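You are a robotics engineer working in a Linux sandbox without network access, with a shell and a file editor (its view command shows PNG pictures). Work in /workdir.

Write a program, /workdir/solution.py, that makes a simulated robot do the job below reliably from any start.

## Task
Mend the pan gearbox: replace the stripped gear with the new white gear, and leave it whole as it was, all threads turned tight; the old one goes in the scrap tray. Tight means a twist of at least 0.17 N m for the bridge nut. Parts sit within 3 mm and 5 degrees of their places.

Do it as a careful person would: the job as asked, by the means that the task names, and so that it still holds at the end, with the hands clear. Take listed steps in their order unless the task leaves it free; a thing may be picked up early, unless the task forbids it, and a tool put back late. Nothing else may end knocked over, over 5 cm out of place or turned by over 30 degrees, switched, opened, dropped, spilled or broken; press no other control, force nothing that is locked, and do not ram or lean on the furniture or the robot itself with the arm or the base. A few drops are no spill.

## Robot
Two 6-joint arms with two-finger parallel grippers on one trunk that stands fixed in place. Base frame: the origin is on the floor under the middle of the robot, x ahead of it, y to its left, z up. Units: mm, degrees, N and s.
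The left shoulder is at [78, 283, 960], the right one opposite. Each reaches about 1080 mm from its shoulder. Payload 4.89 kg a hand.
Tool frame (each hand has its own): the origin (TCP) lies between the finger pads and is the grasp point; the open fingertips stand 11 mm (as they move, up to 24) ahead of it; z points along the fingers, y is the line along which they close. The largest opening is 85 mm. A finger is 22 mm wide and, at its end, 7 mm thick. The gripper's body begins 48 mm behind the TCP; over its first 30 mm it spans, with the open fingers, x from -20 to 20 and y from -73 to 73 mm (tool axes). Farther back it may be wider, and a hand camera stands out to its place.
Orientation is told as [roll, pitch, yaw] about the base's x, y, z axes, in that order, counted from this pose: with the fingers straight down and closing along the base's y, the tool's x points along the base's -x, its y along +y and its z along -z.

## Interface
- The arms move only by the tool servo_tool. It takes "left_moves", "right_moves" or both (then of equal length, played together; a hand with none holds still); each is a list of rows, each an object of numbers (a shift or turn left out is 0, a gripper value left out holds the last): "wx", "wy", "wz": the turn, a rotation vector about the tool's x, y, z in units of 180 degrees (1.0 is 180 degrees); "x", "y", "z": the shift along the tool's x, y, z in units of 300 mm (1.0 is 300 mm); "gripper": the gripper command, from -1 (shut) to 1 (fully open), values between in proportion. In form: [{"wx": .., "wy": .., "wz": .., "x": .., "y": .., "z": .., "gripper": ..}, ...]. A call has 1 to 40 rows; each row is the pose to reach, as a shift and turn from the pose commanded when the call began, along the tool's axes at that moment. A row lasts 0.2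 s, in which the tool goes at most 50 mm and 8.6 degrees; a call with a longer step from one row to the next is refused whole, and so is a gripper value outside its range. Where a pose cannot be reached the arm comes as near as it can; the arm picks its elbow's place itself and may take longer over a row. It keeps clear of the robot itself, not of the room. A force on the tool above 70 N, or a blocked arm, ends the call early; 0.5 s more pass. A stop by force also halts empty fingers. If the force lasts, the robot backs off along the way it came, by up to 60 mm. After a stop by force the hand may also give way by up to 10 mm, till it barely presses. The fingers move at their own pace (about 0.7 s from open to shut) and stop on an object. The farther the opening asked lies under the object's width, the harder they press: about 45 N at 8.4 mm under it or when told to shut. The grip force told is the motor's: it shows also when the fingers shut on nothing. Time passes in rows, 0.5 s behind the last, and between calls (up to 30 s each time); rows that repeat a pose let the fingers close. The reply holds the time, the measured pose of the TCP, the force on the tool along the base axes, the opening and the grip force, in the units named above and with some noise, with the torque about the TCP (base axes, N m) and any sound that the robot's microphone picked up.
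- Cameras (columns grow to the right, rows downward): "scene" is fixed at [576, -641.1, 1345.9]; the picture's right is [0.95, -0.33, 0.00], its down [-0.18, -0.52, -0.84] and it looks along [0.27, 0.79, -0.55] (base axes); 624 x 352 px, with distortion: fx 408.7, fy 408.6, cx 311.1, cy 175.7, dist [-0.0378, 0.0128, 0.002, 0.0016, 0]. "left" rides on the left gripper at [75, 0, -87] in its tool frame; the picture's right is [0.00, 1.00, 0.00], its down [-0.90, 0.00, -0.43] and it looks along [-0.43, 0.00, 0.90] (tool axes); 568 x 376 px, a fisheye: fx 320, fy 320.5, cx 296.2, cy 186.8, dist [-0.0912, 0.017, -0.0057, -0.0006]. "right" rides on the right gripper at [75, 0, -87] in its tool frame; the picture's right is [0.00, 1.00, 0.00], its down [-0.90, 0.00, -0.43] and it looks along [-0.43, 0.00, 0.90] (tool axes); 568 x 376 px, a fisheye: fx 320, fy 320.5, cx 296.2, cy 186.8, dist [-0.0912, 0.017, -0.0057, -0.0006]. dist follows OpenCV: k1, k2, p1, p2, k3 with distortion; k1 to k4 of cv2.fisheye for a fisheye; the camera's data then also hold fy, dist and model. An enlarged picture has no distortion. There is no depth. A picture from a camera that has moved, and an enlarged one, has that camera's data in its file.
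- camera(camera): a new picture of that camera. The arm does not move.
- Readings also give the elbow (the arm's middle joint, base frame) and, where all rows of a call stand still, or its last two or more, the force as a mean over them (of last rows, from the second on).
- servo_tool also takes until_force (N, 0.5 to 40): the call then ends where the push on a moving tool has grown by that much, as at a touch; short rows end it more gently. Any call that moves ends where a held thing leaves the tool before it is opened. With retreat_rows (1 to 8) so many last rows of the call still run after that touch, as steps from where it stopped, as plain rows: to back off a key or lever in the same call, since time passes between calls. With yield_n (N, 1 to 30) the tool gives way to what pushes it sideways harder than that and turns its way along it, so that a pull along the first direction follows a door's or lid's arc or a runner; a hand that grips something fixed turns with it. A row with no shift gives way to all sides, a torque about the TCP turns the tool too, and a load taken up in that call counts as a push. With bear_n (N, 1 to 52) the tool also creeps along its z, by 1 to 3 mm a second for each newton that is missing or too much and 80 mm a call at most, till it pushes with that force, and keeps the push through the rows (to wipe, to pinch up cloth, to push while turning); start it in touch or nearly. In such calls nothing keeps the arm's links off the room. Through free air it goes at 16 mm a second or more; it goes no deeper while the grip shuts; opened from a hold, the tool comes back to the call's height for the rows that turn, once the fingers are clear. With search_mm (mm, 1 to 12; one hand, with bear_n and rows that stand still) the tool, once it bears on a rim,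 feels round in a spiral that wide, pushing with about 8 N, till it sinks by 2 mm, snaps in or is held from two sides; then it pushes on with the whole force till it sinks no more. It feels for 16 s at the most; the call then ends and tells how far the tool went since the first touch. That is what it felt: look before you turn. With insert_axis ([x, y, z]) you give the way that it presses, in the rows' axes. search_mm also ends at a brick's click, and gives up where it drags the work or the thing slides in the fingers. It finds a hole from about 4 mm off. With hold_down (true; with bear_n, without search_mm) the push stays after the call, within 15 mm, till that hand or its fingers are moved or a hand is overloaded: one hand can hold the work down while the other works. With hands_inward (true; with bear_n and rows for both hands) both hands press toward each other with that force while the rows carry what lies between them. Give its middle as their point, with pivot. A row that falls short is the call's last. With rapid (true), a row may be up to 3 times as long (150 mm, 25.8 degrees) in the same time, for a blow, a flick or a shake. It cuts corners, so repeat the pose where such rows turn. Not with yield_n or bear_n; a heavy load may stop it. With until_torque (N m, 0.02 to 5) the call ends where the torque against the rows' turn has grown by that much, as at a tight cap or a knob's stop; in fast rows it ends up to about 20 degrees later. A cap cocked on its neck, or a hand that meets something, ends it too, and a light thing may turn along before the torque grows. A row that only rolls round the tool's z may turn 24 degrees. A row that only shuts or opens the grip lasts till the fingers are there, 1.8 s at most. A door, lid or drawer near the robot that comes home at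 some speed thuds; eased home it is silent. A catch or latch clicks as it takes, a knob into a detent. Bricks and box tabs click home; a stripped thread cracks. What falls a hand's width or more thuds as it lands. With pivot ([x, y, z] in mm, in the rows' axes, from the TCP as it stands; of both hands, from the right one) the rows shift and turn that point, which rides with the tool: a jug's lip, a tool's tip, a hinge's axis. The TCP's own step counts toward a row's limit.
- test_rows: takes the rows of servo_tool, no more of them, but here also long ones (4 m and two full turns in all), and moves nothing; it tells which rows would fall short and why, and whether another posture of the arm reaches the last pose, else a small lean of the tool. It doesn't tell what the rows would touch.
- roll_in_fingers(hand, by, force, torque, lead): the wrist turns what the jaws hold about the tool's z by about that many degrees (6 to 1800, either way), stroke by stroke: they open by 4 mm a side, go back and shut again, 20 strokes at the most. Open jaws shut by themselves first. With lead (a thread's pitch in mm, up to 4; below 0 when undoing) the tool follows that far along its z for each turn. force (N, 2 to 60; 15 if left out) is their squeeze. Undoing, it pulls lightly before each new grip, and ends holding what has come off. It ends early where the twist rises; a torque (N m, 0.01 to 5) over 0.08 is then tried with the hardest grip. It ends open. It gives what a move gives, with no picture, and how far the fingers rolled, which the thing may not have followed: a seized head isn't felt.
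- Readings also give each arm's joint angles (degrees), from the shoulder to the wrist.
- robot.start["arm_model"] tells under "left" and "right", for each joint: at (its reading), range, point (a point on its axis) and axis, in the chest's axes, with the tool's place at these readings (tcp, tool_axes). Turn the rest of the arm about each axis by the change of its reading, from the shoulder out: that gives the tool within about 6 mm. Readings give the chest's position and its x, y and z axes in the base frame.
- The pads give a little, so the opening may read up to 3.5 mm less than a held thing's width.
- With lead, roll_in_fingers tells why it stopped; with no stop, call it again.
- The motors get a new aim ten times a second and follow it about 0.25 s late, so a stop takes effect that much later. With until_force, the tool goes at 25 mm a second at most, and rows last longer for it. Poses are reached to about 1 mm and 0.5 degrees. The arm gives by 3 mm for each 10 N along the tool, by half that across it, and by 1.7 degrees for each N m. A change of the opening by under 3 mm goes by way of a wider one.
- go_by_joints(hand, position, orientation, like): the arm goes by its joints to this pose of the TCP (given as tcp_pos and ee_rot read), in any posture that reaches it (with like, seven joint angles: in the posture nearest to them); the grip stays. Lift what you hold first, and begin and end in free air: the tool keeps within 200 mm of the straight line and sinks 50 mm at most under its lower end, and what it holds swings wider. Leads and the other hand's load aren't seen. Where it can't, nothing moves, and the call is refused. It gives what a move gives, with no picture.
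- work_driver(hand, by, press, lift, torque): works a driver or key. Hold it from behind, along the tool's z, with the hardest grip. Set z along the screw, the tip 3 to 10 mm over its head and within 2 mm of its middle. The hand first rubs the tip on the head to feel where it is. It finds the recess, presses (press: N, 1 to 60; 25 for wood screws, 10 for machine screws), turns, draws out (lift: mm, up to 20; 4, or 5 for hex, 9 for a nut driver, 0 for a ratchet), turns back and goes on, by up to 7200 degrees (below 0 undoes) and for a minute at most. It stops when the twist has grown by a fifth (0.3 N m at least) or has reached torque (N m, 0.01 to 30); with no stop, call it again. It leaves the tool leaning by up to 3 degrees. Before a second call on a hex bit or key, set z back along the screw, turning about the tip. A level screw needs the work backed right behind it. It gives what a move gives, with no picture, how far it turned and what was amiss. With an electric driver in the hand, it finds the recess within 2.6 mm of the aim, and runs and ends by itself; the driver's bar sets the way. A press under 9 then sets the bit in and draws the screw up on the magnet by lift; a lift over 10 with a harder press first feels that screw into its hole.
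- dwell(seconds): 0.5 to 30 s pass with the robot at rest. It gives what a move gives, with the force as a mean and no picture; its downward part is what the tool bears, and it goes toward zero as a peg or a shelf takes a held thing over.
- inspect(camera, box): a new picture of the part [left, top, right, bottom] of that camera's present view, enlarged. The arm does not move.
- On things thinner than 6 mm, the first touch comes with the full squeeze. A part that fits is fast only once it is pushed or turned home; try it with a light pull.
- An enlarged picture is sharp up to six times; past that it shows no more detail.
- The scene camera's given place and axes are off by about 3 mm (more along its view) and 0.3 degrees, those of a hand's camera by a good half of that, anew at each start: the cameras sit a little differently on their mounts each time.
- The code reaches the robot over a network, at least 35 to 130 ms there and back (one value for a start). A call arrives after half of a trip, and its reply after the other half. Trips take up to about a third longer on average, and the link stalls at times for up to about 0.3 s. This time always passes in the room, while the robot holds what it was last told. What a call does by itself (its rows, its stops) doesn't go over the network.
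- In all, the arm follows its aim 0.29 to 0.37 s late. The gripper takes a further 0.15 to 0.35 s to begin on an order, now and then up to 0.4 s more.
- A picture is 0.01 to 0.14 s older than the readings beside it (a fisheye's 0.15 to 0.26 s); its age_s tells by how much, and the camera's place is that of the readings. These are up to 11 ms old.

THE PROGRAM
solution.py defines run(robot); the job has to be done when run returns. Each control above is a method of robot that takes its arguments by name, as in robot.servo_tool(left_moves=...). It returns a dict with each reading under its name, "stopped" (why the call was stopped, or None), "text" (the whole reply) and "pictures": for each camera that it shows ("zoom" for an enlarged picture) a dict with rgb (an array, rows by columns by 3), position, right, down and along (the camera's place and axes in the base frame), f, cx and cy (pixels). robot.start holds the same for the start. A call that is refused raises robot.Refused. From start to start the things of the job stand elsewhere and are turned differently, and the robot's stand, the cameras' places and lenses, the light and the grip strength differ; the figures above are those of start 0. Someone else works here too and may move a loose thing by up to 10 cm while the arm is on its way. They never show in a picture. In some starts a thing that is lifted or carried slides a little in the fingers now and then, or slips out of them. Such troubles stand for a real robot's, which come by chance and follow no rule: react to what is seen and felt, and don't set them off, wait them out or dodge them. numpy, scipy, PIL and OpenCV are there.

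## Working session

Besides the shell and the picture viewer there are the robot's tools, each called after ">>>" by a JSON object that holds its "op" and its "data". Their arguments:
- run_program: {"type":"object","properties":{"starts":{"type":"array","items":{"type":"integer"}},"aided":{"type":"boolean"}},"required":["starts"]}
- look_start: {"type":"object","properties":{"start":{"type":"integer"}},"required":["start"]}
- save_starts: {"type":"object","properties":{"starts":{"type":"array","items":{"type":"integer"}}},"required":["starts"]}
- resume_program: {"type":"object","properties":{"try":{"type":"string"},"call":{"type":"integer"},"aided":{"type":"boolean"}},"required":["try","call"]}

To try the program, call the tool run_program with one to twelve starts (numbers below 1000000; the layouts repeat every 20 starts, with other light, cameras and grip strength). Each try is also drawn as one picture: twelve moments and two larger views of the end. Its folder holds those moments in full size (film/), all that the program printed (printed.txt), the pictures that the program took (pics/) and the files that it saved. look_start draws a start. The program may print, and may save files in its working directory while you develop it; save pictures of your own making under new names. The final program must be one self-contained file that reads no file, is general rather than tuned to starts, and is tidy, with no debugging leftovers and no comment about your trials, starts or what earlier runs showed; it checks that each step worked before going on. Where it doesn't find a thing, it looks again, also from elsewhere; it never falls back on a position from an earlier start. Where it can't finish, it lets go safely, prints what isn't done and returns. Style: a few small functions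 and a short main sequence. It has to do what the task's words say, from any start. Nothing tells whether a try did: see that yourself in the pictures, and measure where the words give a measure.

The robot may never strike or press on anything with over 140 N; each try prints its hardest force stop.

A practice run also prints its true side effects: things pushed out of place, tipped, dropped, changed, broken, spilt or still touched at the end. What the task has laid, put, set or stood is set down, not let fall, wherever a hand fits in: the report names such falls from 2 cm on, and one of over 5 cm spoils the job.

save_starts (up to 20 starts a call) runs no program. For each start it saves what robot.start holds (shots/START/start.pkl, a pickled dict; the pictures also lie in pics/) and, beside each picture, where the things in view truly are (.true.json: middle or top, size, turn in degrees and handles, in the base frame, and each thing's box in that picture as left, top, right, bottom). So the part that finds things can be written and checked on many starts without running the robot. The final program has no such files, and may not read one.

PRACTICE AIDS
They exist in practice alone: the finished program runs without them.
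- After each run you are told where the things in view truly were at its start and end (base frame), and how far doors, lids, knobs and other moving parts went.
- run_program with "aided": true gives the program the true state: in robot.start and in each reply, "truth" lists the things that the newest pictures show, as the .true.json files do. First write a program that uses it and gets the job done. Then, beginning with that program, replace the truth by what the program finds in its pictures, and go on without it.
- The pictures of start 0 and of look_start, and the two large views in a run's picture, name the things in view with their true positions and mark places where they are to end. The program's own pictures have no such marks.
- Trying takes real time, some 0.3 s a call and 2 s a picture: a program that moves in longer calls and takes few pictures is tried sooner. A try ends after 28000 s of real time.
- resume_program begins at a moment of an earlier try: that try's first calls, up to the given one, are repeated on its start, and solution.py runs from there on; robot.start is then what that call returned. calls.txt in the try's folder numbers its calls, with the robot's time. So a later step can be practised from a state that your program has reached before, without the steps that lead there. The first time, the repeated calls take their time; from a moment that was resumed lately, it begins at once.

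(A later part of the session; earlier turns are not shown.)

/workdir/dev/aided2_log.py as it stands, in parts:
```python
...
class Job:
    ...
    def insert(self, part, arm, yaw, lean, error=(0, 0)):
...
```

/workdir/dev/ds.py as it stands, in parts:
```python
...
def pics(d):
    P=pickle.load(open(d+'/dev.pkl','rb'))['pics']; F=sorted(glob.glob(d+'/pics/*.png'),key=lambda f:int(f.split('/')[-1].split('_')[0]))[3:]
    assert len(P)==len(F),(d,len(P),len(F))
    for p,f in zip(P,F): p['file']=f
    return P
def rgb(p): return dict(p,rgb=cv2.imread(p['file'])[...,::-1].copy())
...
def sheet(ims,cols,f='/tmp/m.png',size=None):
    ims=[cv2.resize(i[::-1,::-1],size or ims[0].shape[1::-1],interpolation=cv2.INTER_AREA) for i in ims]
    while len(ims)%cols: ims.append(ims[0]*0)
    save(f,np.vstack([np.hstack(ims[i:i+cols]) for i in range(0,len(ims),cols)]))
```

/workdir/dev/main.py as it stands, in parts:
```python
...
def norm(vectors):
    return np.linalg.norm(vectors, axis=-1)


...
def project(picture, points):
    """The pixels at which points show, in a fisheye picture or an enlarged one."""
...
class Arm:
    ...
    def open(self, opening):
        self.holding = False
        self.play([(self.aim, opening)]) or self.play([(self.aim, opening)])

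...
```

>>> {"op": "run_program", "data": {"starts": [20,23,24,25,27,29,30,32,35,37,38,46], "aided": true}}

```text
start 20: the program ran to its end; ended at 1044 s after 572 calls; force stops 0; side effects: none; picture: runs/011_start20/film.png
truly, at the start (base frame, mm): gearbox frame middle [824.0, 29.0, 800.0], turned -62.0 degrees; white gear middle [786.0, -183.0, 758.0], turned -17.0 degrees; black gear middle [822.0, 31.0, 824.0], turned -62.0 degrees; output gear middle [838.0, 1.0, 838.0], turned -62.0 degrees; gearbox bridge middle [824.0, 29.0, 842.0], turned -62.0 degrees; bridge nut middle [784.0, 104.0, 851.0], turned -62.0 degrees; bridge nut middle [863.0, -47.0, 851.0], turned -62.0 degrees; turntable hub middle [838.0, 1.0, 853.0], turned -62.0 degrees; stripped gear middle [807.0, 61.0, 815.0], turned -62.0 degrees; scrap top [865.0, 303.0, 753.0], turned -92.0 degrees; scrap tray middle [865.0, 303.0, 759.0], turned -92.0 degrees
truly, at the end (base frame, mm): gearbox frame middle [824.0, 29.0, 800.0], turned -62.0 degrees; white gear middle [806.0, 61.0, 815.0], turned -122.0 degrees; black gear middle [822.0, 32.0, 824.0], turned 178.0 degrees; output gear middle [838.0, 2.0, 838.0], turned -64.0 degrees; gearbox bridge middle [823.0, 30.0, 842.0], turned -62.0 degrees; bridge nut middle [784.0, 104.0, 851.0], turned -49.0 degrees; bridge nut middle [863.0, -46.0, 851.0], turned -56.0 degrees; turntable hub middle [838.0, 2.0, 853.0], turned -63.0 degrees; stripped gear middle [863.0, 304.0, 762.0], turned -31.0 degrees; scrap top [865.0, 303.0, 753.0], turned -92.0 degrees
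DROP 198 carry spacer collar - it is not in the fingers
DROP 239 carry white gear - it is not in the fingers
DROP 296 carry black gear - it is not in the fingers
327 carry black gear - it is not where it was
354 carry black gear - it is not where it was
DROP 393 carry output gear - it is not in the fingers
DROP 547 carry turntable hub - it is not in the fingers
calls 572 time 1043.8

start 23: the program ran to its end; ended at 1197 s after 662 calls; force stops 0; side effects: none; picture: runs/011_start23/film.png
truly, at the start (base frame, mm): gearbox frame middle [825.0, 44.0, 800.0], turned -108.0 degrees; white gear middle [860.0, -145.0, 758.0], turned -82.0 degrees; black gear middle [826.0, 46.0, 824.0], turned -108.0 degrees; output gear middle [815.0, 14.0, 838.0], turned -108.0 degrees; gearbox bridge middle [825.0, 44.0, 842.0], turned -108.0 degrees; bridge nut middle [852.0, 124.0, 851.0], turned -108.0 degrees; bridge nut middle [798.0, -37.0, 851.0], turned -108.0 degrees; turntable hub middle [815.0, 14.0, 853.0], turned -108.0 degrees; stripped gear middle [837.0, 78.0, 815.0], turned -108.0 degrees; scrap top [846.0, 257.0, 753.0], turned -90.0 degrees; scrap tray middle [846.0, 257.0, 759.0], turned -90.0 degrees
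truly, at the end (base frame, mm): gearbox frame middle [825.0, 44.0, 800.0], turned -108.0 degrees; white gear middle [837.0, 79.0, 815.0], turned 72.0 degrees; black gear middle [827.0, 47.0, 824.0], turned -108.0 degrees; output gear middle [816.0, 14.0, 838.0], turned -109.0 degrees; gearbox bridge middle [825.0, 45.0, 842.0], turned -109.0 degrees; bridge nut middle [852.0, 124.0, 851.0], turned -55.0 degrees; bridge nut middle [779.0, -116.0, 756.0], turned -166.0 degrees; turntable hub middle [688.0, 4.0, 757.0], turned -105.0 degrees; stripped gear middle [844.0, 257.0, 762.0], turned -150.0 degrees; scrap top [846.0, 257.0, 753.0], turned -90.0 degrees
DROP 76 carry bridge nut - it is not in the fingers
DROP 140 carry bridge - it is not in the fingers
219 carry white gear - it is not where it was
DROP 319 carry bridge - it is not in the fingers
DROP 412 carry bridge nut - it is not in the fingers
456 carry bridge nut - the thread does not take
469 carry bridge nut - it is not where it was
586 carry bridge nut - it does not come tight
615 carry bridge nut - it is not where it was
651 carry bridge nut - the thread does not take
Stopped: the bridge nut does not get there: it is not in the fingers; the thread does not take; it is not where it was; it does not come tight; it is not where it was; the thread does not take. Not done: fit the bridge nut, fit the turntable hub.
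calls 662 time 1196.6

start 24: the program ran to its end; ended at 821 s after 448 calls; force stops 0; side effects: none; picture: runs/011_start24/film.png
truly, at the start (base frame, mm): gearbox frame middle [893.0, -181.0, 800.0], turned -108.0 degrees; white gear middle [873.0, -6.0, 758.0], turned -177.0 degrees; spacer collar middle [904.0, -146.0, 831.0], turned -108.0 degrees; black gear middle [894.0, -178.0, 824.0], turned -108.0 degrees; output gear middle [883.0, -210.0, 838.0], turned -108.0 degrees; gearbox bridge middle [893.0, -181.0, 842.0], turned -108.0 degrees; bridge nut middle [920.0, -100.0, 851.0], turned -108.0 degrees; bridge nut middle [866.0, -262.0, 851.0], turned -108.0 degrees; turntable hub middle [883.0, -210.0, 853.0], turned -108.0 degrees; stripped gear middle [904.0, -146.0, 815.0], turned -108.0 degrees; scrap top [1018.0, 138.0, 753.0], turned -93.0 degrees
truly, at the end (base frame, mm): gearbox frame middle [893.0, -180.0, 800.0], turned -108.0 degrees; white gear middle [904.0, -146.0, 815.0], turned -107.0 degrees; spacer collar middle [904.0, -146.0, 831.0], turned -104.0 degrees; black gear middle [895.0, -178.0, 824.0], turned -108.0 degrees; output gear middle [884.0, -210.0, 838.0], turned -109.0 degrees; gearbox bridge middle [941.0, -285.0, 751.0], turned -125.0 degrees; bridge nut middle [854.0, 92.0, 756.0], turned -119.0 degrees; bridge nut middle [821.0, -110.0, 756.0], turned 169.0 degrees; turntable hub middle [812.0, -313.0, 757.0], turned -75.0 degrees; stripped gear middle [1017.0, 139.0, 762.0], turned -73.0 degrees; scrap top [1019.0, 138.0, 753.0], turned -93.0 degrees
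DROP 32 carry turntable hub - it is not in the fingers
DROP 187 carry bridge - it is not in the fingers
DROP 341 carry output gear - it is not in the fingers
360 carry bridge - it is not in the fingers
378 carry bridge - it is not in the fingers
396 carry bridge - it is not in the fingers
414 carry bridge - it is not in the fingers
429 carry bridge - it is not in the fingers
442 carry bridge - it is not in the fingers
Stopped: the bridge does not get there: it is not in the fingers; it is not in the fingers; it is not in the fingers; it is not in the fingers; it is not in the fingers; it is not in the fingers. Not done: fit the bridge, fit the bridge nut, fit the bridge nut, fit the turntable hub.
calls 448 time 820.6

start 25: the program ran to its end; ended at 1037 s after 560 calls; force stops 0; side effects: none; picture: runs/011_start25/film.png
truly, at the start (base frame, mm): gearbox frame middle [875.0, 165.0, 800.0], turned -97.0 degrees; white gear middle [900.0, -69.0, 758.0], turned -95.0 degrees; black gear middle [876.0, 168.0, 824.0], turned -97.0 degrees; output gear middle [872.0, 134.0, 838.0], turned -97.0 degrees; gearbox bridge middle [875.0, 165.0, 842.0], turned -97.0 degrees; bridge nut middle [885.0, 249.0, 851.0], turned -97.0 degrees; bridge nut middle [866.0, 80.0, 851.0], turned -97.0 degrees; turntable hub middle [872.0, 134.0, 853.0], turned -97.0 degrees; stripped gear middle [880.0, 201.0, 815.0], turned -97.0 degrees; scrap top [924.0, 363.0, 753.0], turned -95.0 degrees; scrap tray middle [924.0, 363.0, 759.0], turned -95.0 degrees
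truly, at the end (base frame, mm): gearbox frame middle [870.0, 244.0, 811.0], turned -92.0 degrees; white gear middle [872.0, 278.0, 829.0], turned -37.0 degrees; spacer collar middle [872.0, 277.0, 846.0], turned -105.0 degrees; black gear middle [871.0, 244.0, 835.0], turned 32.0 degrees; output gear middle [869.0, 209.0, 845.0], turned -136.0 degrees; gearbox bridge middle [870.0, 240.0, 852.0], turned -92.0 degrees; bridge nut middle [873.0, 323.0, 871.0], turned -132.0 degrees; bridge nut middle [992.0, -14.0, 747.0], turned 15.0 degrees; turntable hub middle [747.0, 124.0, 757.0], turned -90.0 degrees; stripped gear middle [922.0, 365.0, 762.0], turned -149.0 degrees; scrap top [924.0, 363.0, 753.0], turned -95.0 degrees
DROP 121 carry bridge nut - it is not in the fingers
DROP 206 carry spacer collar - it is not in the fingers
250 carry white gear - it is not where it was
DROP 311 carry black gear - it is not in the fingers
DROP 363 carry output gear - it is not in the fingers
DROP 479 carry bridge nut - it is not in the fingers
503 carry bridge nut - it is not in the fingers
515 carry bridge nut - it is not where it was
527 carry bridge nut - it is not where it was
539 carry bridge nut - it is not where it was
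551 carry bridge nut - it is not where it was
Stopped: the bridge nut does not get there: it is not in the fingers; it is not in the fingers; it is not where it was; it is not where it was; it is not where it was; it is not where it was. Not done: fit the bridge nut, fit the turntable hub.
calls 560 time 1037.3

start 27: the program ran to its end; ended at 1347 s after 654 calls; force stops 0; side effects: none; picture: runs/011_start27/film.png
truly, at the start (base frame, mm): gearbox frame middle [828.0, -63.0, 800.0], turned -59.0 degrees; white gear middle [861.0, -300.0, 758.0], turned 54.0 degrees; spacer collar middle [809.0, -32.0, 831.0], turned -59.0 degrees; black gear middle [826.0, -61.0, 824.0], turned -59.0 degrees; output gear middle [843.0, -90.0, 838.0], turned -59.0 degrees; gearbox bridge middle [828.0, -63.0, 842.0], turned -59.0 degrees; bridge nut middle [784.0, 10.0, 851.0], turned -59.0 degrees; bridge nut middle [871.0, -136.0, 851.0], turned -59.0 degrees; turntable hub middle [843.0, -90.0, 853.0], turned -59.0 degrees; stripped gear middle [809.0, -32.0, 815.0], turned -59.0 degrees; scrap top [827.0, 130.0, 753.0], turned -162.0 degrees; scrap tray middle [827.0, 130.0, 759.0], turned -162.0 degrees; gearbox project board middle [836.0, -30.0, 748.0], turned -89.0 degrees
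truly, at the end (base frame, mm): gearbox frame middle [827.0, -63.0, 800.0], turned -59.0 degrees; white gear middle [809.0, -31.0, 815.0], turned 0.0 degrees; spacer collar middle [808.0, -31.0, 831.0], turned -58.0 degrees; black gear middle [826.0, -60.0, 824.0], turned -60.0 degrees; output gear middle [843.0, -89.0, 838.0], turned -142.0 degrees; gearbox bridge middle [827.0, -63.0, 842.0], turned -60.0 degrees; bridge nut middle [784.0, 10.0, 851.0], turned 77.0 degrees; bridge nut middle [871.0, -136.0, 851.0], turned -5.0 degrees; turntable hub middle [909.0, -204.0, 757.0], turned 149.0 degrees; stripped gear middle [826.0, 132.0, 762.0], turned -31.0 degrees; scrap top [827.0, 130.0, 753.0], turned -162.0 degrees
DROP 124 carry bridge nut - it is not in the fingers
DROP 161 carry bridge - it is not in the fingers
DROP 181 carry output gear - it is not in the fingers
DROP 325 carry output gear - it is not in the fingers
DROP 500 carry turntable hub - it is not in the fingers
522 carry turntable hub - it does not go on
555 carry turntable hub - it does not go on
582 carry turntable hub - it does not go on
614 carry turntable hub - it does not go on
643 carry turntable hub - it does not go on
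Stopped: the turntable hub does not get there: it is not in the fingers; it does not go on; it does not go on; it does not go on; it does not go on; it does not go on. Not done: fit the turntable hub.
calls 654 time 1346.7

start 29: the program ran to its end; ended at 1039 s after 579 calls; force stops 0; side effects: none; picture: runs/011_start29/film.png
truly, at the start (base frame, mm): gearbox frame middle [861.0, 21.0, 800.0], turned -87.0 degrees; white gear middle [922.0, -137.0, 758.0], turned 76.0 degrees; black gear middle [861.0, 24.0, 824.0], turned -87.0 degrees; output gear middle [862.0, -10.0, 838.0], turned -87.0 degrees; gearbox bridge middle [861.0, 21.0, 842.0], turned -87.0 degrees; bridge nut middle [857.0, 106.0, 851.0], turned -87.0 degrees; bridge nut middle [865.0, -64.0, 851.0], turned -87.0 degrees; turntable hub middle [862.0, -10.0, 853.0], turned -87.0 degrees; stripped gear middle [859.0, 57.0, 815.0], turned -87.0 degrees; scrap top [879.0, 301.0, 753.0], turned -92.0 degrees; scrap tray middle [879.0, 301.0, 759.0], turned -92.0 degrees; gearbox project board middle [805.0, 48.0, 748.0], turned -92.0 degrees
truly, at the end (base frame, mm): gearbox frame middle [861.0, 22.0, 800.0], turned -87.0 degrees; white gear middle [859.0, 59.0, 815.0], turned 153.0 degrees; black gear middle [861.0, 25.0, 824.0], turned 153.0 degrees; output gear middle [862.0, -9.0, 838.0], turned -87.0 degrees; gearbox bridge middle [861.0, 21.0, 842.0], turned -87.0 degrees; bridge nut middle [856.0, 107.0, 851.0], turned 28.0 degrees; bridge nut middle [865.0, -63.0, 851.0], turned 93.0 degrees; turntable hub middle [862.0, -9.0, 853.0], turned -87.0 degrees; stripped gear middle [878.0, 302.0, 762.0], turned -168.0 degrees; scrap top [879.0, 301.0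, 753.0], turned -92.0 degrees
DROP 81 carry bridge nut - it is not in the fingers
DROP 157 carry bridge - it is not in the fingers
DROP 217 carry stripped gear - it is not in the fingers
DROP 293 carry black gear - it is not in the fingers
DROP 373 carry bridge nut - it is not in the fingers
378 carry bridge nut - it is out of reach
399 carry bridge nut - it is not where it was
calls 579 time 1039.2

start 30: the program ran to its end; ended at 780 s after 442 calls; force stops 0; side effects: none; picture: runs/011_start30/film.png
truly, at the start (base frame, mm): gearbox frame middle [829.0, 75.0, 800.0], turned -99.0 degrees; white gear middle [901.0, -225.0, 758.0], turned -95.0 degrees; black gear middle [830.0, 77.0, 824.0], turned -99.0 degrees; output gear middle [824.0, 44.0, 838.0], turned -99.0 degrees; gearbox bridge middle [829.0, 75.0, 842.0], turned -99.0 degrees; bridge nut middle [843.0, 158.0, 851.0], turned -99.0 degrees; bridge nut middle [816.0, -9.0, 851.0], turned -99.0 degrees; turntable hub middle [824.0, 44.0, 853.0], turned -99.0 degrees; stripped gear middle [835.0, 111.0, 815.0], turned -99.0 degrees; scrap top [888.0, 289.0, 753.0], turned -91.0 degrees; gearbox project board middle [817.0, 36.0, 748.0], turned -91.0 degrees
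truly, at the end (base frame, mm): gearbox frame middle [829.0, 75.0, 800.0], turned -99.0 degrees; white gear middle [835.0, 111.0, 815.0], turned -39.0 degrees; spacer collar middle [835.0, 111.0, 831.0], turned -103.0 degrees; black gear middle [830.0, 78.0, 824.0], turned -99.0 degrees; output gear middle [824.0, 44.0, 838.0], turned -99.0 degrees; gearbox bridge middle [829.0, 75.0, 842.0], turned -99.0 degrees; bridge nut middle [803.0, 250.0, 756.0], turned 103.0 degrees; bridge nut middle [792.0, -167.0, 756.0], turned 112.0 degrees; turntable hub middle [813.0, -92.0, 757.0], turned -75.0 degrees; stripped gear middle [888.0, 291.0, 762.0], turned -150.0 degrees; scrap top [888.0, 289.0, 753.0], turned -91.0 degrees
DROP 75 carry bridge nut - it is not in the fingers
DROP 123 carry bridge nut - it is not in the fingers
DROP 286 carry output gear - it is not in the fingers
DROP 318 carry bridge - it is not in the fingers
327 carry bridge nut - it is not where it was
348 carry bridge nut - it is not where it was
373 carry bridge nut - it is not where it was
396 carry bridge nut - it is not where it was
416 carry bridge nut - it is not where it was
436 carry bridge nut - it is not where it was
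Stopped: the bridge nut does not get there: it is not where it was; it is not where it was; it is not where it was; it is not where it was; it is not where it was; it is not where it was. Not done: fit the bridge nut, fit the bridge nut, fit the turntable hub.
calls 442 time 780.0

start 32: the program ran to its end; ended at 600 s after 271 calls; force stops 0; side effects: none; picture: runs/011_start32/film.png
truly, at the start (base frame, mm): gearbox frame middle [882.0, 69.0, 800.0], turned -86.0 degrees; white gear middle [934.0, -256.0, 758.0], turned 167.0 degrees; black gear middle [882.0, 71.0, 824.0], turned -86.0 degrees; output gear middle [884.0, 38.0, 838.0], turned -86.0 degrees; gearbox bridge middle [882.0, 69.0, 842.0], turned -86.0 degrees; bridge nut middle [876.0, 153.0, 851.0], turned -86.0 degrees; bridge nut middle [888.0, -16.0, 851.0], turned -86.0 degrees; turntable hub middle [884.0, 38.0, 853.0], turned -86.0 degrees; stripped gear middle [879.0, 105.0, 815.0], turned -86.0 degrees; scrap top [881.0, 254.0, 753.0], turned -91.0 degrees; gearbox project board middle [814.0, -1.0, 748.0], turned -91.0 degrees; scrap tray middle [881.0, 254.0, 759.0], turned -91.0 degrees
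truly, at the end (base frame, mm): gearbox frame middle [882.0, 68.0, 800.0], turned -86.0 degrees; white gear middle [934.0, -256.0, 758.0], turned 167.0 degrees; spacer collar middle [880.0, 105.0, 831.0], turned -86.0 degrees; black gear middle [882.0, 71.0, 824.0], turned -86.0 degrees; output gear middle [827.0, -32.0, 772.0], turned -54.0 degrees; gearbox bridge middle [759.0, 118.0, 751.0], turned -75.0 degrees; bridge nut middle [801.0, 226.0, 756.0], turned -156.0 degrees; bridge nut middle [886.0, -98.0, 756.0], turned -104.0 degrees; turntable hub middle [772.0, -20.0, 757.0], turned -90.0 degrees; stripped gear middle [880.0, 105.0, 815.0], turned -86.0 degrees; scrap top [881.0, 254.0, 753.0], turned -91.0 degrees
DROP 32 carry turntable hub - it is not in the fingers
39 carry turntable hub - it is not where it was
DROP 220 carry output gear - it is not in the fingers
230 carry output gear - it is not where it was
239 carry output gear - it is not where it was
247 carry output gear - it is not where it was
256 carry output gear - it is not where it was
265 carry output gear - it is not where it was
Stopped: the output gear does not get there: it is not in the fingers; it is not where it was; it is not where it was; it is not where it was; it is not where it was; it is not where it was. Not done: take off the output gear, take off the black gear, take off the spacer collar, scrap the stripped gear, fit the white gear, fit the spacer collar, fit the black gear, fit the output gear, fit the bridge, fit the bridge nut, fit the bridge nut, fit the turntable hub.
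calls 271 time 600.2

start 35: the program ran to its end; ended at 782 s after 387 calls; force stops 0; side effects: none; picture: runs/011_start35/film.png
truly, at the start (base frame, mm): gearbox frame middle [860.0, -62.0, 800.0], turned -120.0 degrees; white gear middle [919.0, -279.0, 758.0], turned 14.0 degrees; black gear middle [861.0, -60.0, 824.0], turned -120.0 degrees; output gear middle [844.0, -89.0, 838.0], turned -120.0 degrees; gearbox bridge middle [860.0, -62.0, 842.0], turned -120.0 degrees; bridge nut middle [903.0, 11.0, 851.0], turned -120.0 degrees; bridge nut middle [817.0, -136.0, 851.0], turned -120.0 degrees; turntable hub middle [844.0, -89.0, 853.0], turned -120.0 degrees; stripped gear middle [878.0, -31.0, 815.0], turned -120.0 degrees; scrap top [836.0, 149.0, 753.0], turned 57.0 degrees; scrap tray middle [836.0, 149.0, 759.0], turned 57.0 degrees; gearbox project board middle [840.0, -31.0, 748.0], turned -93.0 degrees
truly, at the end (base frame, mm): gearbox frame middle [860.0, -63.0, 800.0], turned -120.0 degrees; white gear middle [879.0, -31.0, 815.0], turned 59.0 degrees; spacer collar middle [1043.0, -65.0, 746.0], turned -108.0 degrees; black gear middle [741.0, 83.0, 758.0], turned -149.0 degrees; output gear middle [731.0, -248.0, 763.0], turned -180.0 degrees; gearbox bridge middle [785.0, -212.0, 751.0], turned 135.0 degrees; bridge nut middle [825.0, 50.0, 756.0], turned -113.0 degrees; bridge nut middle [916.0, -194.0, 756.0], turned 150.0 degrees; turntable hub middle [742.0, -31.0, 757.0], turned -134.0 degrees; stripped gear middle [836.0, 149.0, 762.0], turned -134.0 degrees; scrap top [836.0, 149.0, 753.0], turned 57.0 degrees
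DROP 30 carry turntable hub - it is not in the fingers
DROP 183 carry bridge nut - it is not in the fingers
DROP 253 carry spacer collar - it is not in the fingers
302 carry spacer collar - the arm was stopped on its way
313 carry spacer collar - the arm was stopped on its way
330 carry spacer collar - the arm was stopped on its way
357 carry spacer collar - the arm was stopped on its way
368 carry spacer collar - the arm was stopped on its way
379 carry spacer collar - the arm was stopped on its way
Stopped: the spacer collar does not get there: the arm was stopped on its way; the arm was stopped on its way; the arm was stopped on its way; the arm was stopped on its way; the arm was stopped on its way; the arm was stopped on its way. Not done: fit the spacer collar, fit the black gear, fit the output gear, fit the bridge, fit the bridge nut, fit the bridge nut, fit the turntable hub.
calls 387 time 781.9

start 37: the program ran to its end; ended at 812 s after 479 calls; force stops 5, the hardest at 78 N; side effects: none; picture: runs/011_start37/film.png
truly, at the start (base frame, mm): gearbox frame middle [793.0, 4.0, 800.0], turned -93.0 degrees; white gear middle [922.0, -198.0, 758.0], turned -127.0 degrees; black gear middle [794.0, 7.0, 824.0], turned -93.0 degrees; output gear middle [792.0, -27.0, 838.0], turned -93.0 degrees; gearbox bridge middle [793.0, 4.0, 842.0], turned -93.0 degrees; bridge nut middle [798.0, 89.0, 851.0], turned -93.0 degrees; bridge nut middle [789.0, -81.0, 851.0], turned -93.0 degrees; turntable hub middle [792.0, -27.0, 853.0], turned -93.0 degrees; stripped gear middle [795.0, 40.0, 815.0], turned -93.0 degrees; scrap top [860.0, 202.0, 753.0], turned -91.0 degrees; scrap tray middle [860.0, 202.0, 759.0], turned -91.0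 degrees; gearbox project board middle [789.0, -51.0, 748.0], turned -91.0 degrees
truly, at the end (base frame, mm): gearbox frame middle [795.0, 4.0, 800.0], turned -93.0 degrees; white gear middle [797.0, 41.0, 815.0], turned -87.0 degrees; spacer collar middle [797.0, 41.0, 831.0], turned -138.0 degrees; black gear middle [795.0, 7.0, 824.0], turned -87.0 degrees; output gear middle [794.0, -26.0, 838.0], turned 87.0 degrees; gearbox bridge middle [857.0, 21.0, 759.0], turned -90.0 degrees; bridge nut middle [772.0, 172.0, 756.0], turned 166.0 degrees; bridge nut middle [816.0, -172.0, 756.0], turned -178.0 degrees; turntable hub middle [675.0, -44.0, 757.0], turned -102.0 degrees; stripped gear middle [861.0, 204.0, 762.0], turned -150.0 degrees; scrap top [861.0, 202.0, 753.0], turned -91.0 degrees
DROP 78 carry bridge nut - it is not in the fingers
DROP 147 carry bridge - it is not in the fingers
DROP 179 carry output gear - it is not in the fingers
DROP 293 carry spacer collar - it is not in the fingers
390 carry bridge - it is not in the fingers
407 carry bridge - the arm was stopped on its way
424 carry bridge - the arm was stopped on its way
439 carry bridge - the arm was stopped on its way
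455 carry bridge - the arm was stopped on its way
473 carry bridge - it is not in the fingers
Stopped: the bridge does not get there: it is not in the fingers; the arm was stopped on its way; the arm was stopped on its way; the arm was stopped on its way; the arm was stopped on its way; it is not in the fingers. Not done: fit the bridge, fit the bridge nut, fit the bridge nut, fit the turntable hub.
calls 479 time 812.0

start 38: the program ran to its end; ended at 1194 s after 661 calls; force stops 0; side effects: none; picture: runs/011_start38/film.png
truly, at the start (base frame, mm): gearbox frame middle [818.0, -138.0, 800.0], turned -45.0 degrees; white gear middle [881.0, -344.0, 758.0], turned -124.0 degrees; black gear middle [816.0, -136.0, 824.0], turned -45.0 degrees; output gear middle [840.0, -160.0, 838.0], turned -45.0 degrees; gearbox bridge middle [818.0, -138.0, 842.0], turned -45.0 degrees; bridge nut middle [758.0, -78.0, 851.0], turned -45.0 degrees; bridge nut middle [878.0, -198.0, 851.0], turned -45.0 degrees; turntable hub middle [840.0, -160.0, 853.0], turned -45.0 degrees; stripped gear middle [793.0, -112.0, 815.0], turned -45.0 degrees; scrap top [865.0, 61.0, 753.0], turned 71.0 degrees
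truly, at the end (base frame, mm): gearbox frame middle [819.0, -138.0, 800.0], turned -45.0 degrees; white gear middle [793.0, -112.0, 815.0], turned -105.0 degrees; black gear middle [817.0, -135.0, 824.0], turned -105.0 degrees; output gear middle [840.0, -159.0, 838.0], turned -105.0 degrees; gearbox bridge middle [818.0, -138.0, 842.0], turned -46.0 degrees; bridge nut middle [759.0, -77.0, 851.0], turned -27.0 degrees; bridge nut middle [823.0, -343.0, 756.0], turned 93.0 degrees; turntable hub middle [904.0, -285.0, 757.0], turned -45.0 degrees; stripped gear middle [864.0, 61.0, 762.0], turned -30.0 degrees; scrap top [865.0, 61.0, 753.0], turned 71.0 degrees
DROP 77 carry bridge nut - it is not in the fingers
DROP 137 carry bridge - it is not in the fingers
152 carry bridge - it is not in the fingers
DROP 253 carry white gear - it is not in the fingers
DROP 323 carry black gear - it is not in the fingers
349 carry black gear - it is not where it was
391 carry output gear - it is not in the fingers
403 carry output gear - it is not in the fingers
DROP 517 carry bridge nut - it is not in the fingers
568 carry bridge nut - the thread does not take
581 carry bridge nut - it is not where it was
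606 carry bridge nut - it is not where it was
654 carry bridge nut - the thread does not take
Stopped: the bridge nut does not get there: it is not in the fingers; the thread does not take; it is not where it was; it is not where it was; the thread does not take. Not done: fit the bridge nut, fit the turntable hub.
calls 661 time 1193.6

start 46: the program ran to its end; ended at 700 s after 369 calls; force stops 0; side effects: none; picture: runs/011_start46/film.png
truly, at the start (base frame, mm): gearbox frame middle [799.0, 46.0, 800.0], turned -56.0 degrees; white gear middle [818.0, -253.0, 758.0], turned 69.0 degrees; black gear middle [797.0, 48.0, 824.0], turned -56.0 degrees; output gear middle [817.0, 21.0, 838.0], turned -56.0 degrees; gearbox bridge middle [799.0, 46.0, 842.0], turned -56.0 degrees; bridge nut middle [751.0, 116.0, 851.0], turned -56.0 degrees; bridge nut middle [847.0, -24.0, 851.0], turned -56.0 degrees; turntable hub middle [817.0, 21.0, 853.0], turned -56.0 degrees; stripped gear middle [778.0, 76.0, 815.0], turned -56.0 degrees; scrap top [848.0, 260.0, 753.0], turned -92.0 degrees; scrap tray middle [848.0, 260.0, 759.0], turned -92.0 degrees; gearbox project board middle [774.0, 8.0, 748.0], turned -92.0 degrees
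truly, at the end (base frame, mm): gearbox frame middle [799.0, 46.0, 800.0], turned -56.0 degrees; white gear middle [779.0, 77.0, 815.0], turned 65.0 degrees; spacer collar middle [778.0, 76.0, 831.0], turned -89.0 degrees; black gear middle [798.0, 49.0, 824.0], turned -56.0 degrees; output gear middle [734.0, 10.0, 761.0], turned -62.0 degrees; gearbox bridge middle [754.0, -104.0, 751.0], turned -75.0 degrees; bridge nut middle [701.0, 178.0, 756.0], turned 15.0 degrees; bridge nut middle [875.0, -103.0, 756.0], turned 143.0 degrees; turntable hub middle [866.0, 97.0, 761.0], turned -55.0 degrees; stripped gear middle [847.0, 261.0, 762.0], turned -30.0 degrees; scrap top [848.0, 260.0, 753.0], turned -92.0 degrees
DROP 31 carry turntable hub - it is not in the fingers
DROP 160 carry output gear - it is not in the fingers
DROP 209 carry spacer collar - it is not in the fingers
DROP 308 carry output gear - it is not in the fingers
318 carry output gear - it is not where it was
332 carry output gear - it is not where it was
341 carry output gear - it is not where it was
349 carry output gear - it is not where it was
363 carry output gear - it is not where it was
Stopped: the output gear does not get there: it is not in the fingers; it is not where it was; it is not where it was; it is not where it was; it is not where it was; it is not where it was. Not done: fit the output gear, fit the bridge, fit the bridge nut, fit the bridge nut, fit the turntable hub.
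calls 369 time 699.7
```

```bash
cd /workdir; cat > dev/exs.py <<'E'
import sys,re,glob,numpy as np
for d in sorted(glob.glob(f'runs/{sys.argv[1]}_*')):
    last=None; ok=0
    for l in open(d+'/log.txt'):
        m=re.match(r'  examine (\d+) (.*) score (\S+) \[(.*?)\] err \[(.*?)\] yaw (\S+) truetilt (\S+)',l)
        if not m: continue
        p=np.array(m[4].split(),float); e=np.array(m[5].split(),float); t=np.hypot(*p[3:5]); tt=float(m[7])
        if tt==0 and t==0 and np.linalg.norm(e)<2.5 and float(m[3])>.7: ok+=1; continue
        key=(m[2],round(tt/10),np.linalg.norm(e)>8)
        if key==last: continue
        last=key
        print(d[-2:],m[1],m[2],m[3],p[:3].round().astype(int),'tilt',round(t),'true',m[7],'err',e.round(),'yaw',m[6])
E
python dev/exs.py 011
```

```text
20 302 black gear 0.49 [889 148 762] tilt 184 true 52 err [ 66.  67. -75.] yaw 25.3
20 334 black gear 0.48 [890 149 761] tilt 178 true 180 err [16. 32. -6.] yaw 29.0
20 340 black gear 0.97 [874 116 765] tilt 180 true 180 err [-0. -0. -2.] yaw -10.7
23 82 bridge nut 0.78 [ 742 -171  744] tilt 3 true 180 err [-0. -0. -5.] yaw -6.6
23 224 white gear 0.07 [ 858 -161  753] tilt 0 true 0 err [25. 42.  4.] yaw 6.4
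23 417 bridge nut 0.81 [ 740 -170  745] tilt 2 true 180 err [-0. -0. -4.] yaw -5.6
24 193 bridge 1.24 [ 930 -276  756] tilt 4 true 9 err [-0.  0. -1.] yaw -0.4
24 419 bridge 1.16 [ 938 -282  754] tilt 18 true 22 err [-1.  1. -1.] yaw 0.0
25 125 bridge nut 1.11 [885 250 851] tilt 2 true 0 err [-0.  0.  1.] yaw 6.9
25 255 white gear 0.10 [774 -85 753] tilt 0 true 0 err [25. 44.  4.] yaw 22.8
25 317 black gear 1.03 [809  97 760] tilt 22 true 21 err [-0.  0.  2.] yaw -0.2
27 128 bridge nut 1.06 [783   9 852] tilt 14 true 12 err [-0. -0.  0.] yaw 4.0
27 187 output gear 1.45 [ 768 -202  753] tilt 10 true 11 err [-0.  0. -1.] yaw 0.7
27 506 turntable hub 0.95 [ 907 -233  740] tilt 0 true 180 err [ 0. -0. -9.] yaw 0.6
27 653 turntable hub 1.00 [ 909 -205  742] tilt 0 true 180 err [-0. -1. -7.] yaw 0.3
29 85 bridge nut 1.17 [863 -63 851] tilt 4 true 0 err [-1.  1.  1.] yaw 3.3
29 299 black gear 1.01 [776  25 752] tilt 9 true 10 err [ 1.  1. -1.] yaw 0.7
29 377 bridge nut 0.84 [857 222 763] tilt 174 true 180 err [ 1.  0. -0.] yaw 6.2
29 404 bridge nut 0.35 [842 206 752] tilt 23 true 90 err [ 1.  2. -4.] yaw 2.6
30 129 bridge nut 0.83 [902 199 746] tilt 13 true 180 err [-1. -0. -3.] yaw -6.9
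32 36 turntable hub 1.03 [884  38 870] tilt 180 true 0 err [0. 0. 7.] yaw -17.4
32 226 output gear 0.74 [883  71 823] tilt 180 true 23 err [ 56. 103.  36.] yaw 8.2
35 189 bridge nut 0.80 [823  48 747] tilt 14 true 180 err [-1. -1. -2.] yaw 2.0
35 264 spacer collar 0.58 [1035  -64  748] tilt 88 true 90 err [-1. -1.  3.] yaw -5.7
37 151 bridge 0.43 [805   1 820] tilt 15 true 23 err [-49. -21.  63.] yaw -177.4
37 167 bridge 1.10 [853  20 761] tilt 23 true 23 err [-1. -1.  4.] yaw 1.8
37 299 spacer collar 0.78 [726  44 754] tilt 89 true 90 err [ 2.  0. -1.] yaw -2.8
37 397 bridge 1.28 [855  21 757] tilt 21 true 23 err [ 1.  0. -0.] yaw 0.3
38 259 white gear 1.20 [ 770 -168  758] tilt 21 true 24 err [ 0. -0. -0.] yaw 1.4
38 329 black gear 0.79 [804 -96 822] tilt 51 true 52 err [ 1. -0. -0.] yaw 23.5
38 354 black gear 0.05 [733  49 753] tilt 0 true 0 err [-55. -67.   4.] yaw -21.5
38 523 bridge nut 0.77 [ 864 -296  746] tilt 12 true 180 err [-1.  0. -3.] yaw -4.9
46 314 output gear 0.59 [798  49 823] tilt 182 true 136 err [64. 39. 48.] yaw 24.2
```

```bash
cd /workdir; cat > dev/crop.py <<'E'
import sys; sys.path.insert(0,'/workdir/dev')
from ds import *
ims=[]
for a in sys.argv[3:]:
    s,n,name,half=a.split(','); P={p['n']:p for p in pics(f'runs/{sys.argv[1]}_start{s}')}; p=rgb(P[int(n)])
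    T=[t for t in p['truth'] if name in t['name']]; t=min(T,key=lambda t:norm(project(p,np.array(t['centre']))-284)); c=np.array(t['centre'])
    q=project(p,c); k=float(half)*p['f']/norm(c-p['position'])/140
    ims.append(cv2.warpAffine(p['rgb'],np.array([[k,0,q[0]-140*k],[0,k,q[1]-140*k]]),(280,280),flags=cv2.INTER_LINEAR|cv2.WARP_INVERSE_MAP))
sheet(ims,int(sys.argv[2]))
E
python dev/crop.py 011 6 23,82,nut,25 29,377,nut,25 30,129,nut,25 29,404,nut,25 25,125,nut,25 30,327,nut,25 27,506,hub,30 32,36,hub,30 32,226,output,60 46,314,output,60 20,302,black,70 35,264,collar,50
```

```text
(no output)
```

View /tmp/m.png

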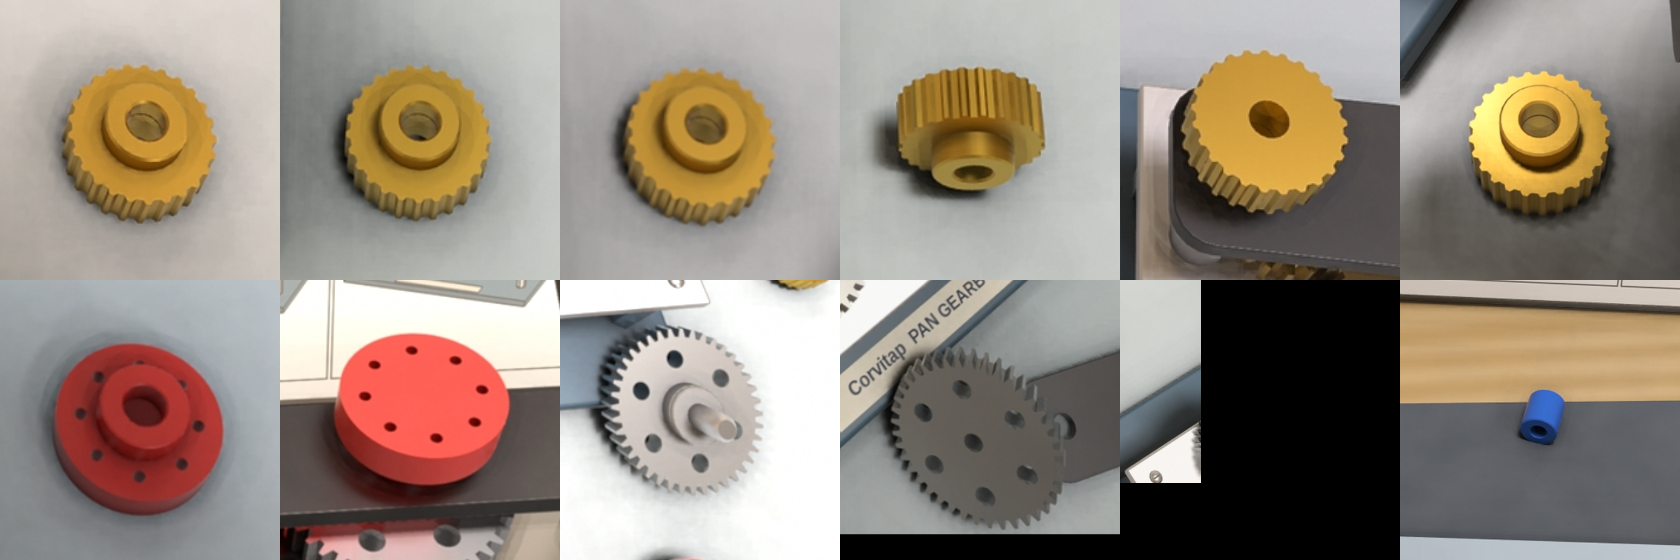

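```bash
cd /workdir; dev/lg 011_start25 483 512 190 | grep -v -E "lie |settle|view<" | head -30; echo; dev/lg 011_start24 346 361 190 | grep -v -E "lie |settle|view<|refit.*examine"; echo;  dev/lg 011_start37 382 407 230 | grep -v -E "lie |settle|view<|refit.*examine"
```

```text
 484 853.7 l travel<view r8 [ 672.4 5.5 1028.5 0. -9.7 -0.2] F [-0.6 -0.7 0.3] Tz 0.04 o 85.2 0.0 
 486 858.7 l travel<view r10 [ 853.5 224.4 1026.1 0. -9.7 -0.2] F [-0.2 -0.6 -0.3] Tz 0.01 o 85.2 0.1 
 488 861.5 l travel<view r6 [915. 198.5 959.1 0. -9.7 -0.2] F [-0.9 0.5 0. ] Tz 0.01 o 85.2 0.0 
 490 863.5 l travel<view r6 [916.9 308.7 958.4 0. -9.7 -0.2] F [ 0. -0.2 -0.7] Tz 0.05 o 85.2 0.1 
 refit 491 examine<search bridge nut score 0.96 [885.7 250.4 844. 0. 0. 143.1] moved [-11.3 -8.8] err [0.7 0.4 0. ] yaw 3.1 truetilt 0
 examine 491 bridge nut score 0.96 [885.7 250.4 844. 0. 0. 143.1] err [0.7 0.4 0. ] yaw 3.1 truetilt 0 2.3s
= route bridge nut [885.7 250.4 844. 0. 0. 143.1] -> [865.6 81.7 844. 0. 0. -96.6] left [ 0. 0. -6.9] [ 0. 0. -6.6]
 492 868.2 l travel<pick_up r3 [885.7 250. 908.3 -0.2 0.1 -6.9] F [ 0.2 0. -0.5] Tz 0.04 o 38.8 0.0 
 493 869.7 l pick_up<carry r4 [885.7 249.8 898.3 -0.2 0.1 -6.9] F [-0.5 0.7 0.3] Tz -0.03 o 38.8 0.0 
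 refit 494 confirm<pick_up bridge nut score 1.01 [885.6 250.2 844. 0. 0. 157.3] moved [-0.1 -0.2] err [0.6 0.2 0. ] yaw 2.3 truetilt 0
 495 871.2 l pick_up<carry r2 [885.9 249.9 891.3 -0.2 0.1 -6.9] F [0.1 0.1 0.4] Tz 0.05 o 38.8 0.0 
 496 873.1 l feel<pick_up r6 [886.4 249.2 868.1 -0.2 0.2 -6.9] F [0.9 0.7 0.2] Tz 0.01 o 38.8 0.0 
 498 875.7 l shut<pick_up r1 [885.6 250. 868.7 0.2 -0.2 -6.9] F [0.8 2.1 0.7] Tz 0.01 o 24.7 43.7 
 499 877.0 l feel<pick_up r3 [885.3 248.9 871.7 0.2 0.3 -7.1] F [ -1.3 -3.4 -15.4] Tz 0.07 o 24.7 43.9 
 500 877.9 l rise<pick_up r1 [884.6 251.3 911.4 0.4 0.3 -7.1] F [ -0.6 -2.4 -15.8] Tz 0.06 o 25.9 44.5 
 501 879.8 l travel<carry r6 [865.8 84.2 912.3 0.3 0. -6.6] F [ 0.1 4.3 -7.4] Tz 0.04 o 25.9 44.0 
 503 881.8 l travel<view r7 [ 849.5 109.5 1064.2 -0.5 -10.6 -0.1] F [ 0.4 -0.4 0.3] Tz 0.01 o 0.0 35.5 stopped in row 7 (left hand): the held thing left the tool; the commanded pose is now t
!! MISHAP carry Mishap('it is not in the fingers')
 504 883.5 l travel<view r5 [ 780.9 111.6 1025.4 -0.1 -10.1 -0.2] F [-0.3 -0.9 0. ] Tz -0.01 o 85.2 0.0 
 506 887.2 l park<use r9 [ 462.1 308.9 1000.1 -0.2 0. -0.1] F [ 0.1 -0.4 0.6] Tz -0.04 o 85.2 0.1 
 507 890.7 r travel<view r14 [874.4 -64.3 966.3 0.1 -10.2 0.2] F [-0.4 0.1 -0.1] Tz -0.01 o 85.4 0.0 
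 509 893.9 r park<use r11 [ 460.8 -311.6 999.6 0. -0.6 0.3] F [-0.5 -0.7 0.3] Tz 0.02 o 85.4 0.1 
 510 897.4 l travel<view r14 [873.3 46.1 958.6 0. -10.1 -0.1] F [ 0. 0.3 -0.5] Tz 0.03 o 85.2 0.0 
 refit 511 examine<search bridge nut score 1.06 [992.3 -13.2 740. 0. 0. 127. ] moved [-0.7 0.1] err [0.3 0.8 0. ] yaw 7.0 truetilt 0
 examine 511 bridge nut score 1.06 [992.3 -13.2 740. 0. 0. 127. ] err [0.3 0.8 0. ] yaw 7.0 truetilt 0 2.5s
= route bridge nut [992.3 -13.2 740. 0. 0. 127. ] -> [850. -2. 749. 0. 0. 180.] right [ 0. 45. -143.] [ 0. 45. -90.]
 512 904.1 l park<use r11 [459.4 310.2 999.9 0. 0. -0.2] F [0.1 0. 0.8] Tz -0.04 o 85.2 0.2 

 346 665.2 r travel<view r6 [ 897.1 -155.5 972.6 0. -10.1 0. ] F [-0.4 -0.1 0.2] Tz -0.03 o 85.2 0.1 
 examine 347 output gear score 1.25 [ 883.3 -209. 824. 0. 0. 70.7] err [0.3 1. 0.4] yaw -0.3 truetilt 0 3.8s
== STEP 12 call 347 bridge gearbox
= route bridge [ 929.7 -275.5 756.2 -0.8 3.6 -132.4] -> [ 946. -326. 749. 0. 0. -180.1] right [ 0. 0. 47.6] [0. 0. 0.]
 348 671.5 r travel<pick_up r7 [ 930.1 -276.5 908.9 -0.1 -0.2 47.6] F [-0.2 -0.8 0.3] Tz 0.01 o 44.7 0.1 
 349 673.2 r pick_up<carry r5 [ 930.9 -276.1 819.8 0.1 -0.2 47.6] F [-0.2 0.3 -0.8] Tz 0.0 o 44.7 0.3 
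 refit 350 confirm<pick_up bridge score 1.36 [ 930.2 -276.2 756.2 -0.8 3.6 -132.5] moved [ 0.5 -0.7] err [ 0.3 -0.2 -1.3] yaw -0.5 truetilt 9
 351 674.7 r pick_up<carry r2 [ 931.4 -276.4 819.4 0.5 -0.3 47.7] F [-2.2 0.9 12.7] Tz 0.0 o 45.2 3.2 
 358 683.3 r feel<pick_up r10 [ 931. -275.9 819.6 0.6 -0.3 47.6] F [ 0.5 -2.1 3.7] Tz 0.02 o 43.7 0.1 stopped in row 3 (right hand): the force on the tool changed by as much as was asked; th
 359 684.8 r pick_up<carry r1 [ 930.6 -275.8 819.8 0.4 -0.2 47.5] F [-0.7 -0.2 2.7] Tz 0.0 o 43.7 0.8 
 360 686.6 r shut<pick_up r1 [ 930.6 -275.6 818.6 0.6 -0.2 47.6] F [-0.3 -0.5 0. ] Tz 0.01 o 0.1 22.6 
!! MISHAP carry Mishap('it is not in the fingers')
 361 687.9 r rise<use r3 [ 929.9 -277.5 907.4 0.5 -0.3 47.6] F [ 0.7 0.3 -0.9] Tz 0.0 o 0.1 22.3 

 388 668.1 l feel<pick_up r10 [854.4 20. 822.7 0.8 0. 91.2] F [-0.5 1.8 5.3] Tz 0.01 o 44.9 1.1 stopped in row 3 (left hand): the force on the tool changed by as much as was asked; the commanded pose now lies on the row's line, as
 389 669.0 l pick_up<carry r1 [854.2 19.6 823.5 0.6 0. 91.1] F [1.5 0.8 3.4] Tz 0.0 o 44.9 0.6 
 390 671.3 l shut<pick_up r1 [853.4 18.6 822.1 0.8 -0.2 91. ] F [0.4 0. 0.7] Tz -0.03 o 0.0 30.1 
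!! MISHAP carry Mishap('it is not in the fingers')
 391 672.4 l rise<use r2 [855.2 19.3 907.5 0.9 0.2 91. ] F [-0.4 0.4 -0.4] Tz 0.02 o 0.0 30.8 
 392 673.9 l travel<view r4 [700.1 18.3 913.7 0.8 0.2 91.1] F [-0.1 0.2 0.1] Tz 0.02 o 0.0 30.7 
 393 677.1 l travel<view r13 [ 699.2 -35.5 1050.2 0. -9.2 -0.1] F [0.1 0. 0.3] Tz 0.0 o 0.0 30.7 
 394 679.1 l travel<view r6 [ 831.8 -32.3 1047.1 0. -9.1 0. ] F [0.1 0.5 0.4] Tz 0.02 o 85.2 0.0 
 396 681.9 l travel<view r6 [ 833. 76.2 1048.1 0.1 -9.1 0. ] F [ 0.8 0.3 -0.5] Tz 0.0 o 85.2 0.1 
 examine 397 bridge score 1.28 [854.7 21.2 756.6 1. 21.3 -89.7] err [ 0.6 0.2 -0.1] yaw 0.3 truetilt 23 2.1s
= route bridge [854.7 21.2 756.6 1. 21.3 -89.7] -> [ 712. 160. 749. 0. 0. -104.8] left [ 0. 0. 90.1] [-25. 0. 75.]
 398 687.6 l travel<pick_up r12 [858. 19.1 911.5 1. 0.2 90.1] F [ 0.1 -0.5 -0.7] Tz -0.03 o 44.6 0.1 
 399 689.3 l pick_up<carry r5 [857.6 19.8 824.9 1. 0.2 90. ] F [ 0. -0.9 5.3] Tz 0.01 o 45.1 1.0 
 refit 400 confirm<pick_up bridge score 1.15 [854.3 21.5 756.6 1. 21.3 -89.8] moved [-0.4 0.3] err [ 0.2 0.5 -0.1] yaw 0.2 truetilt 23
 401 690.7 l pick_up<carry r2 [856. 19.6 824.3 1.3 0.1 90. ] F [-2. -0.1 15. ] Tz -0.02 o 45.9 3.5 
!! MISHAP carry Mishap('the arm was stopped on its way')
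```

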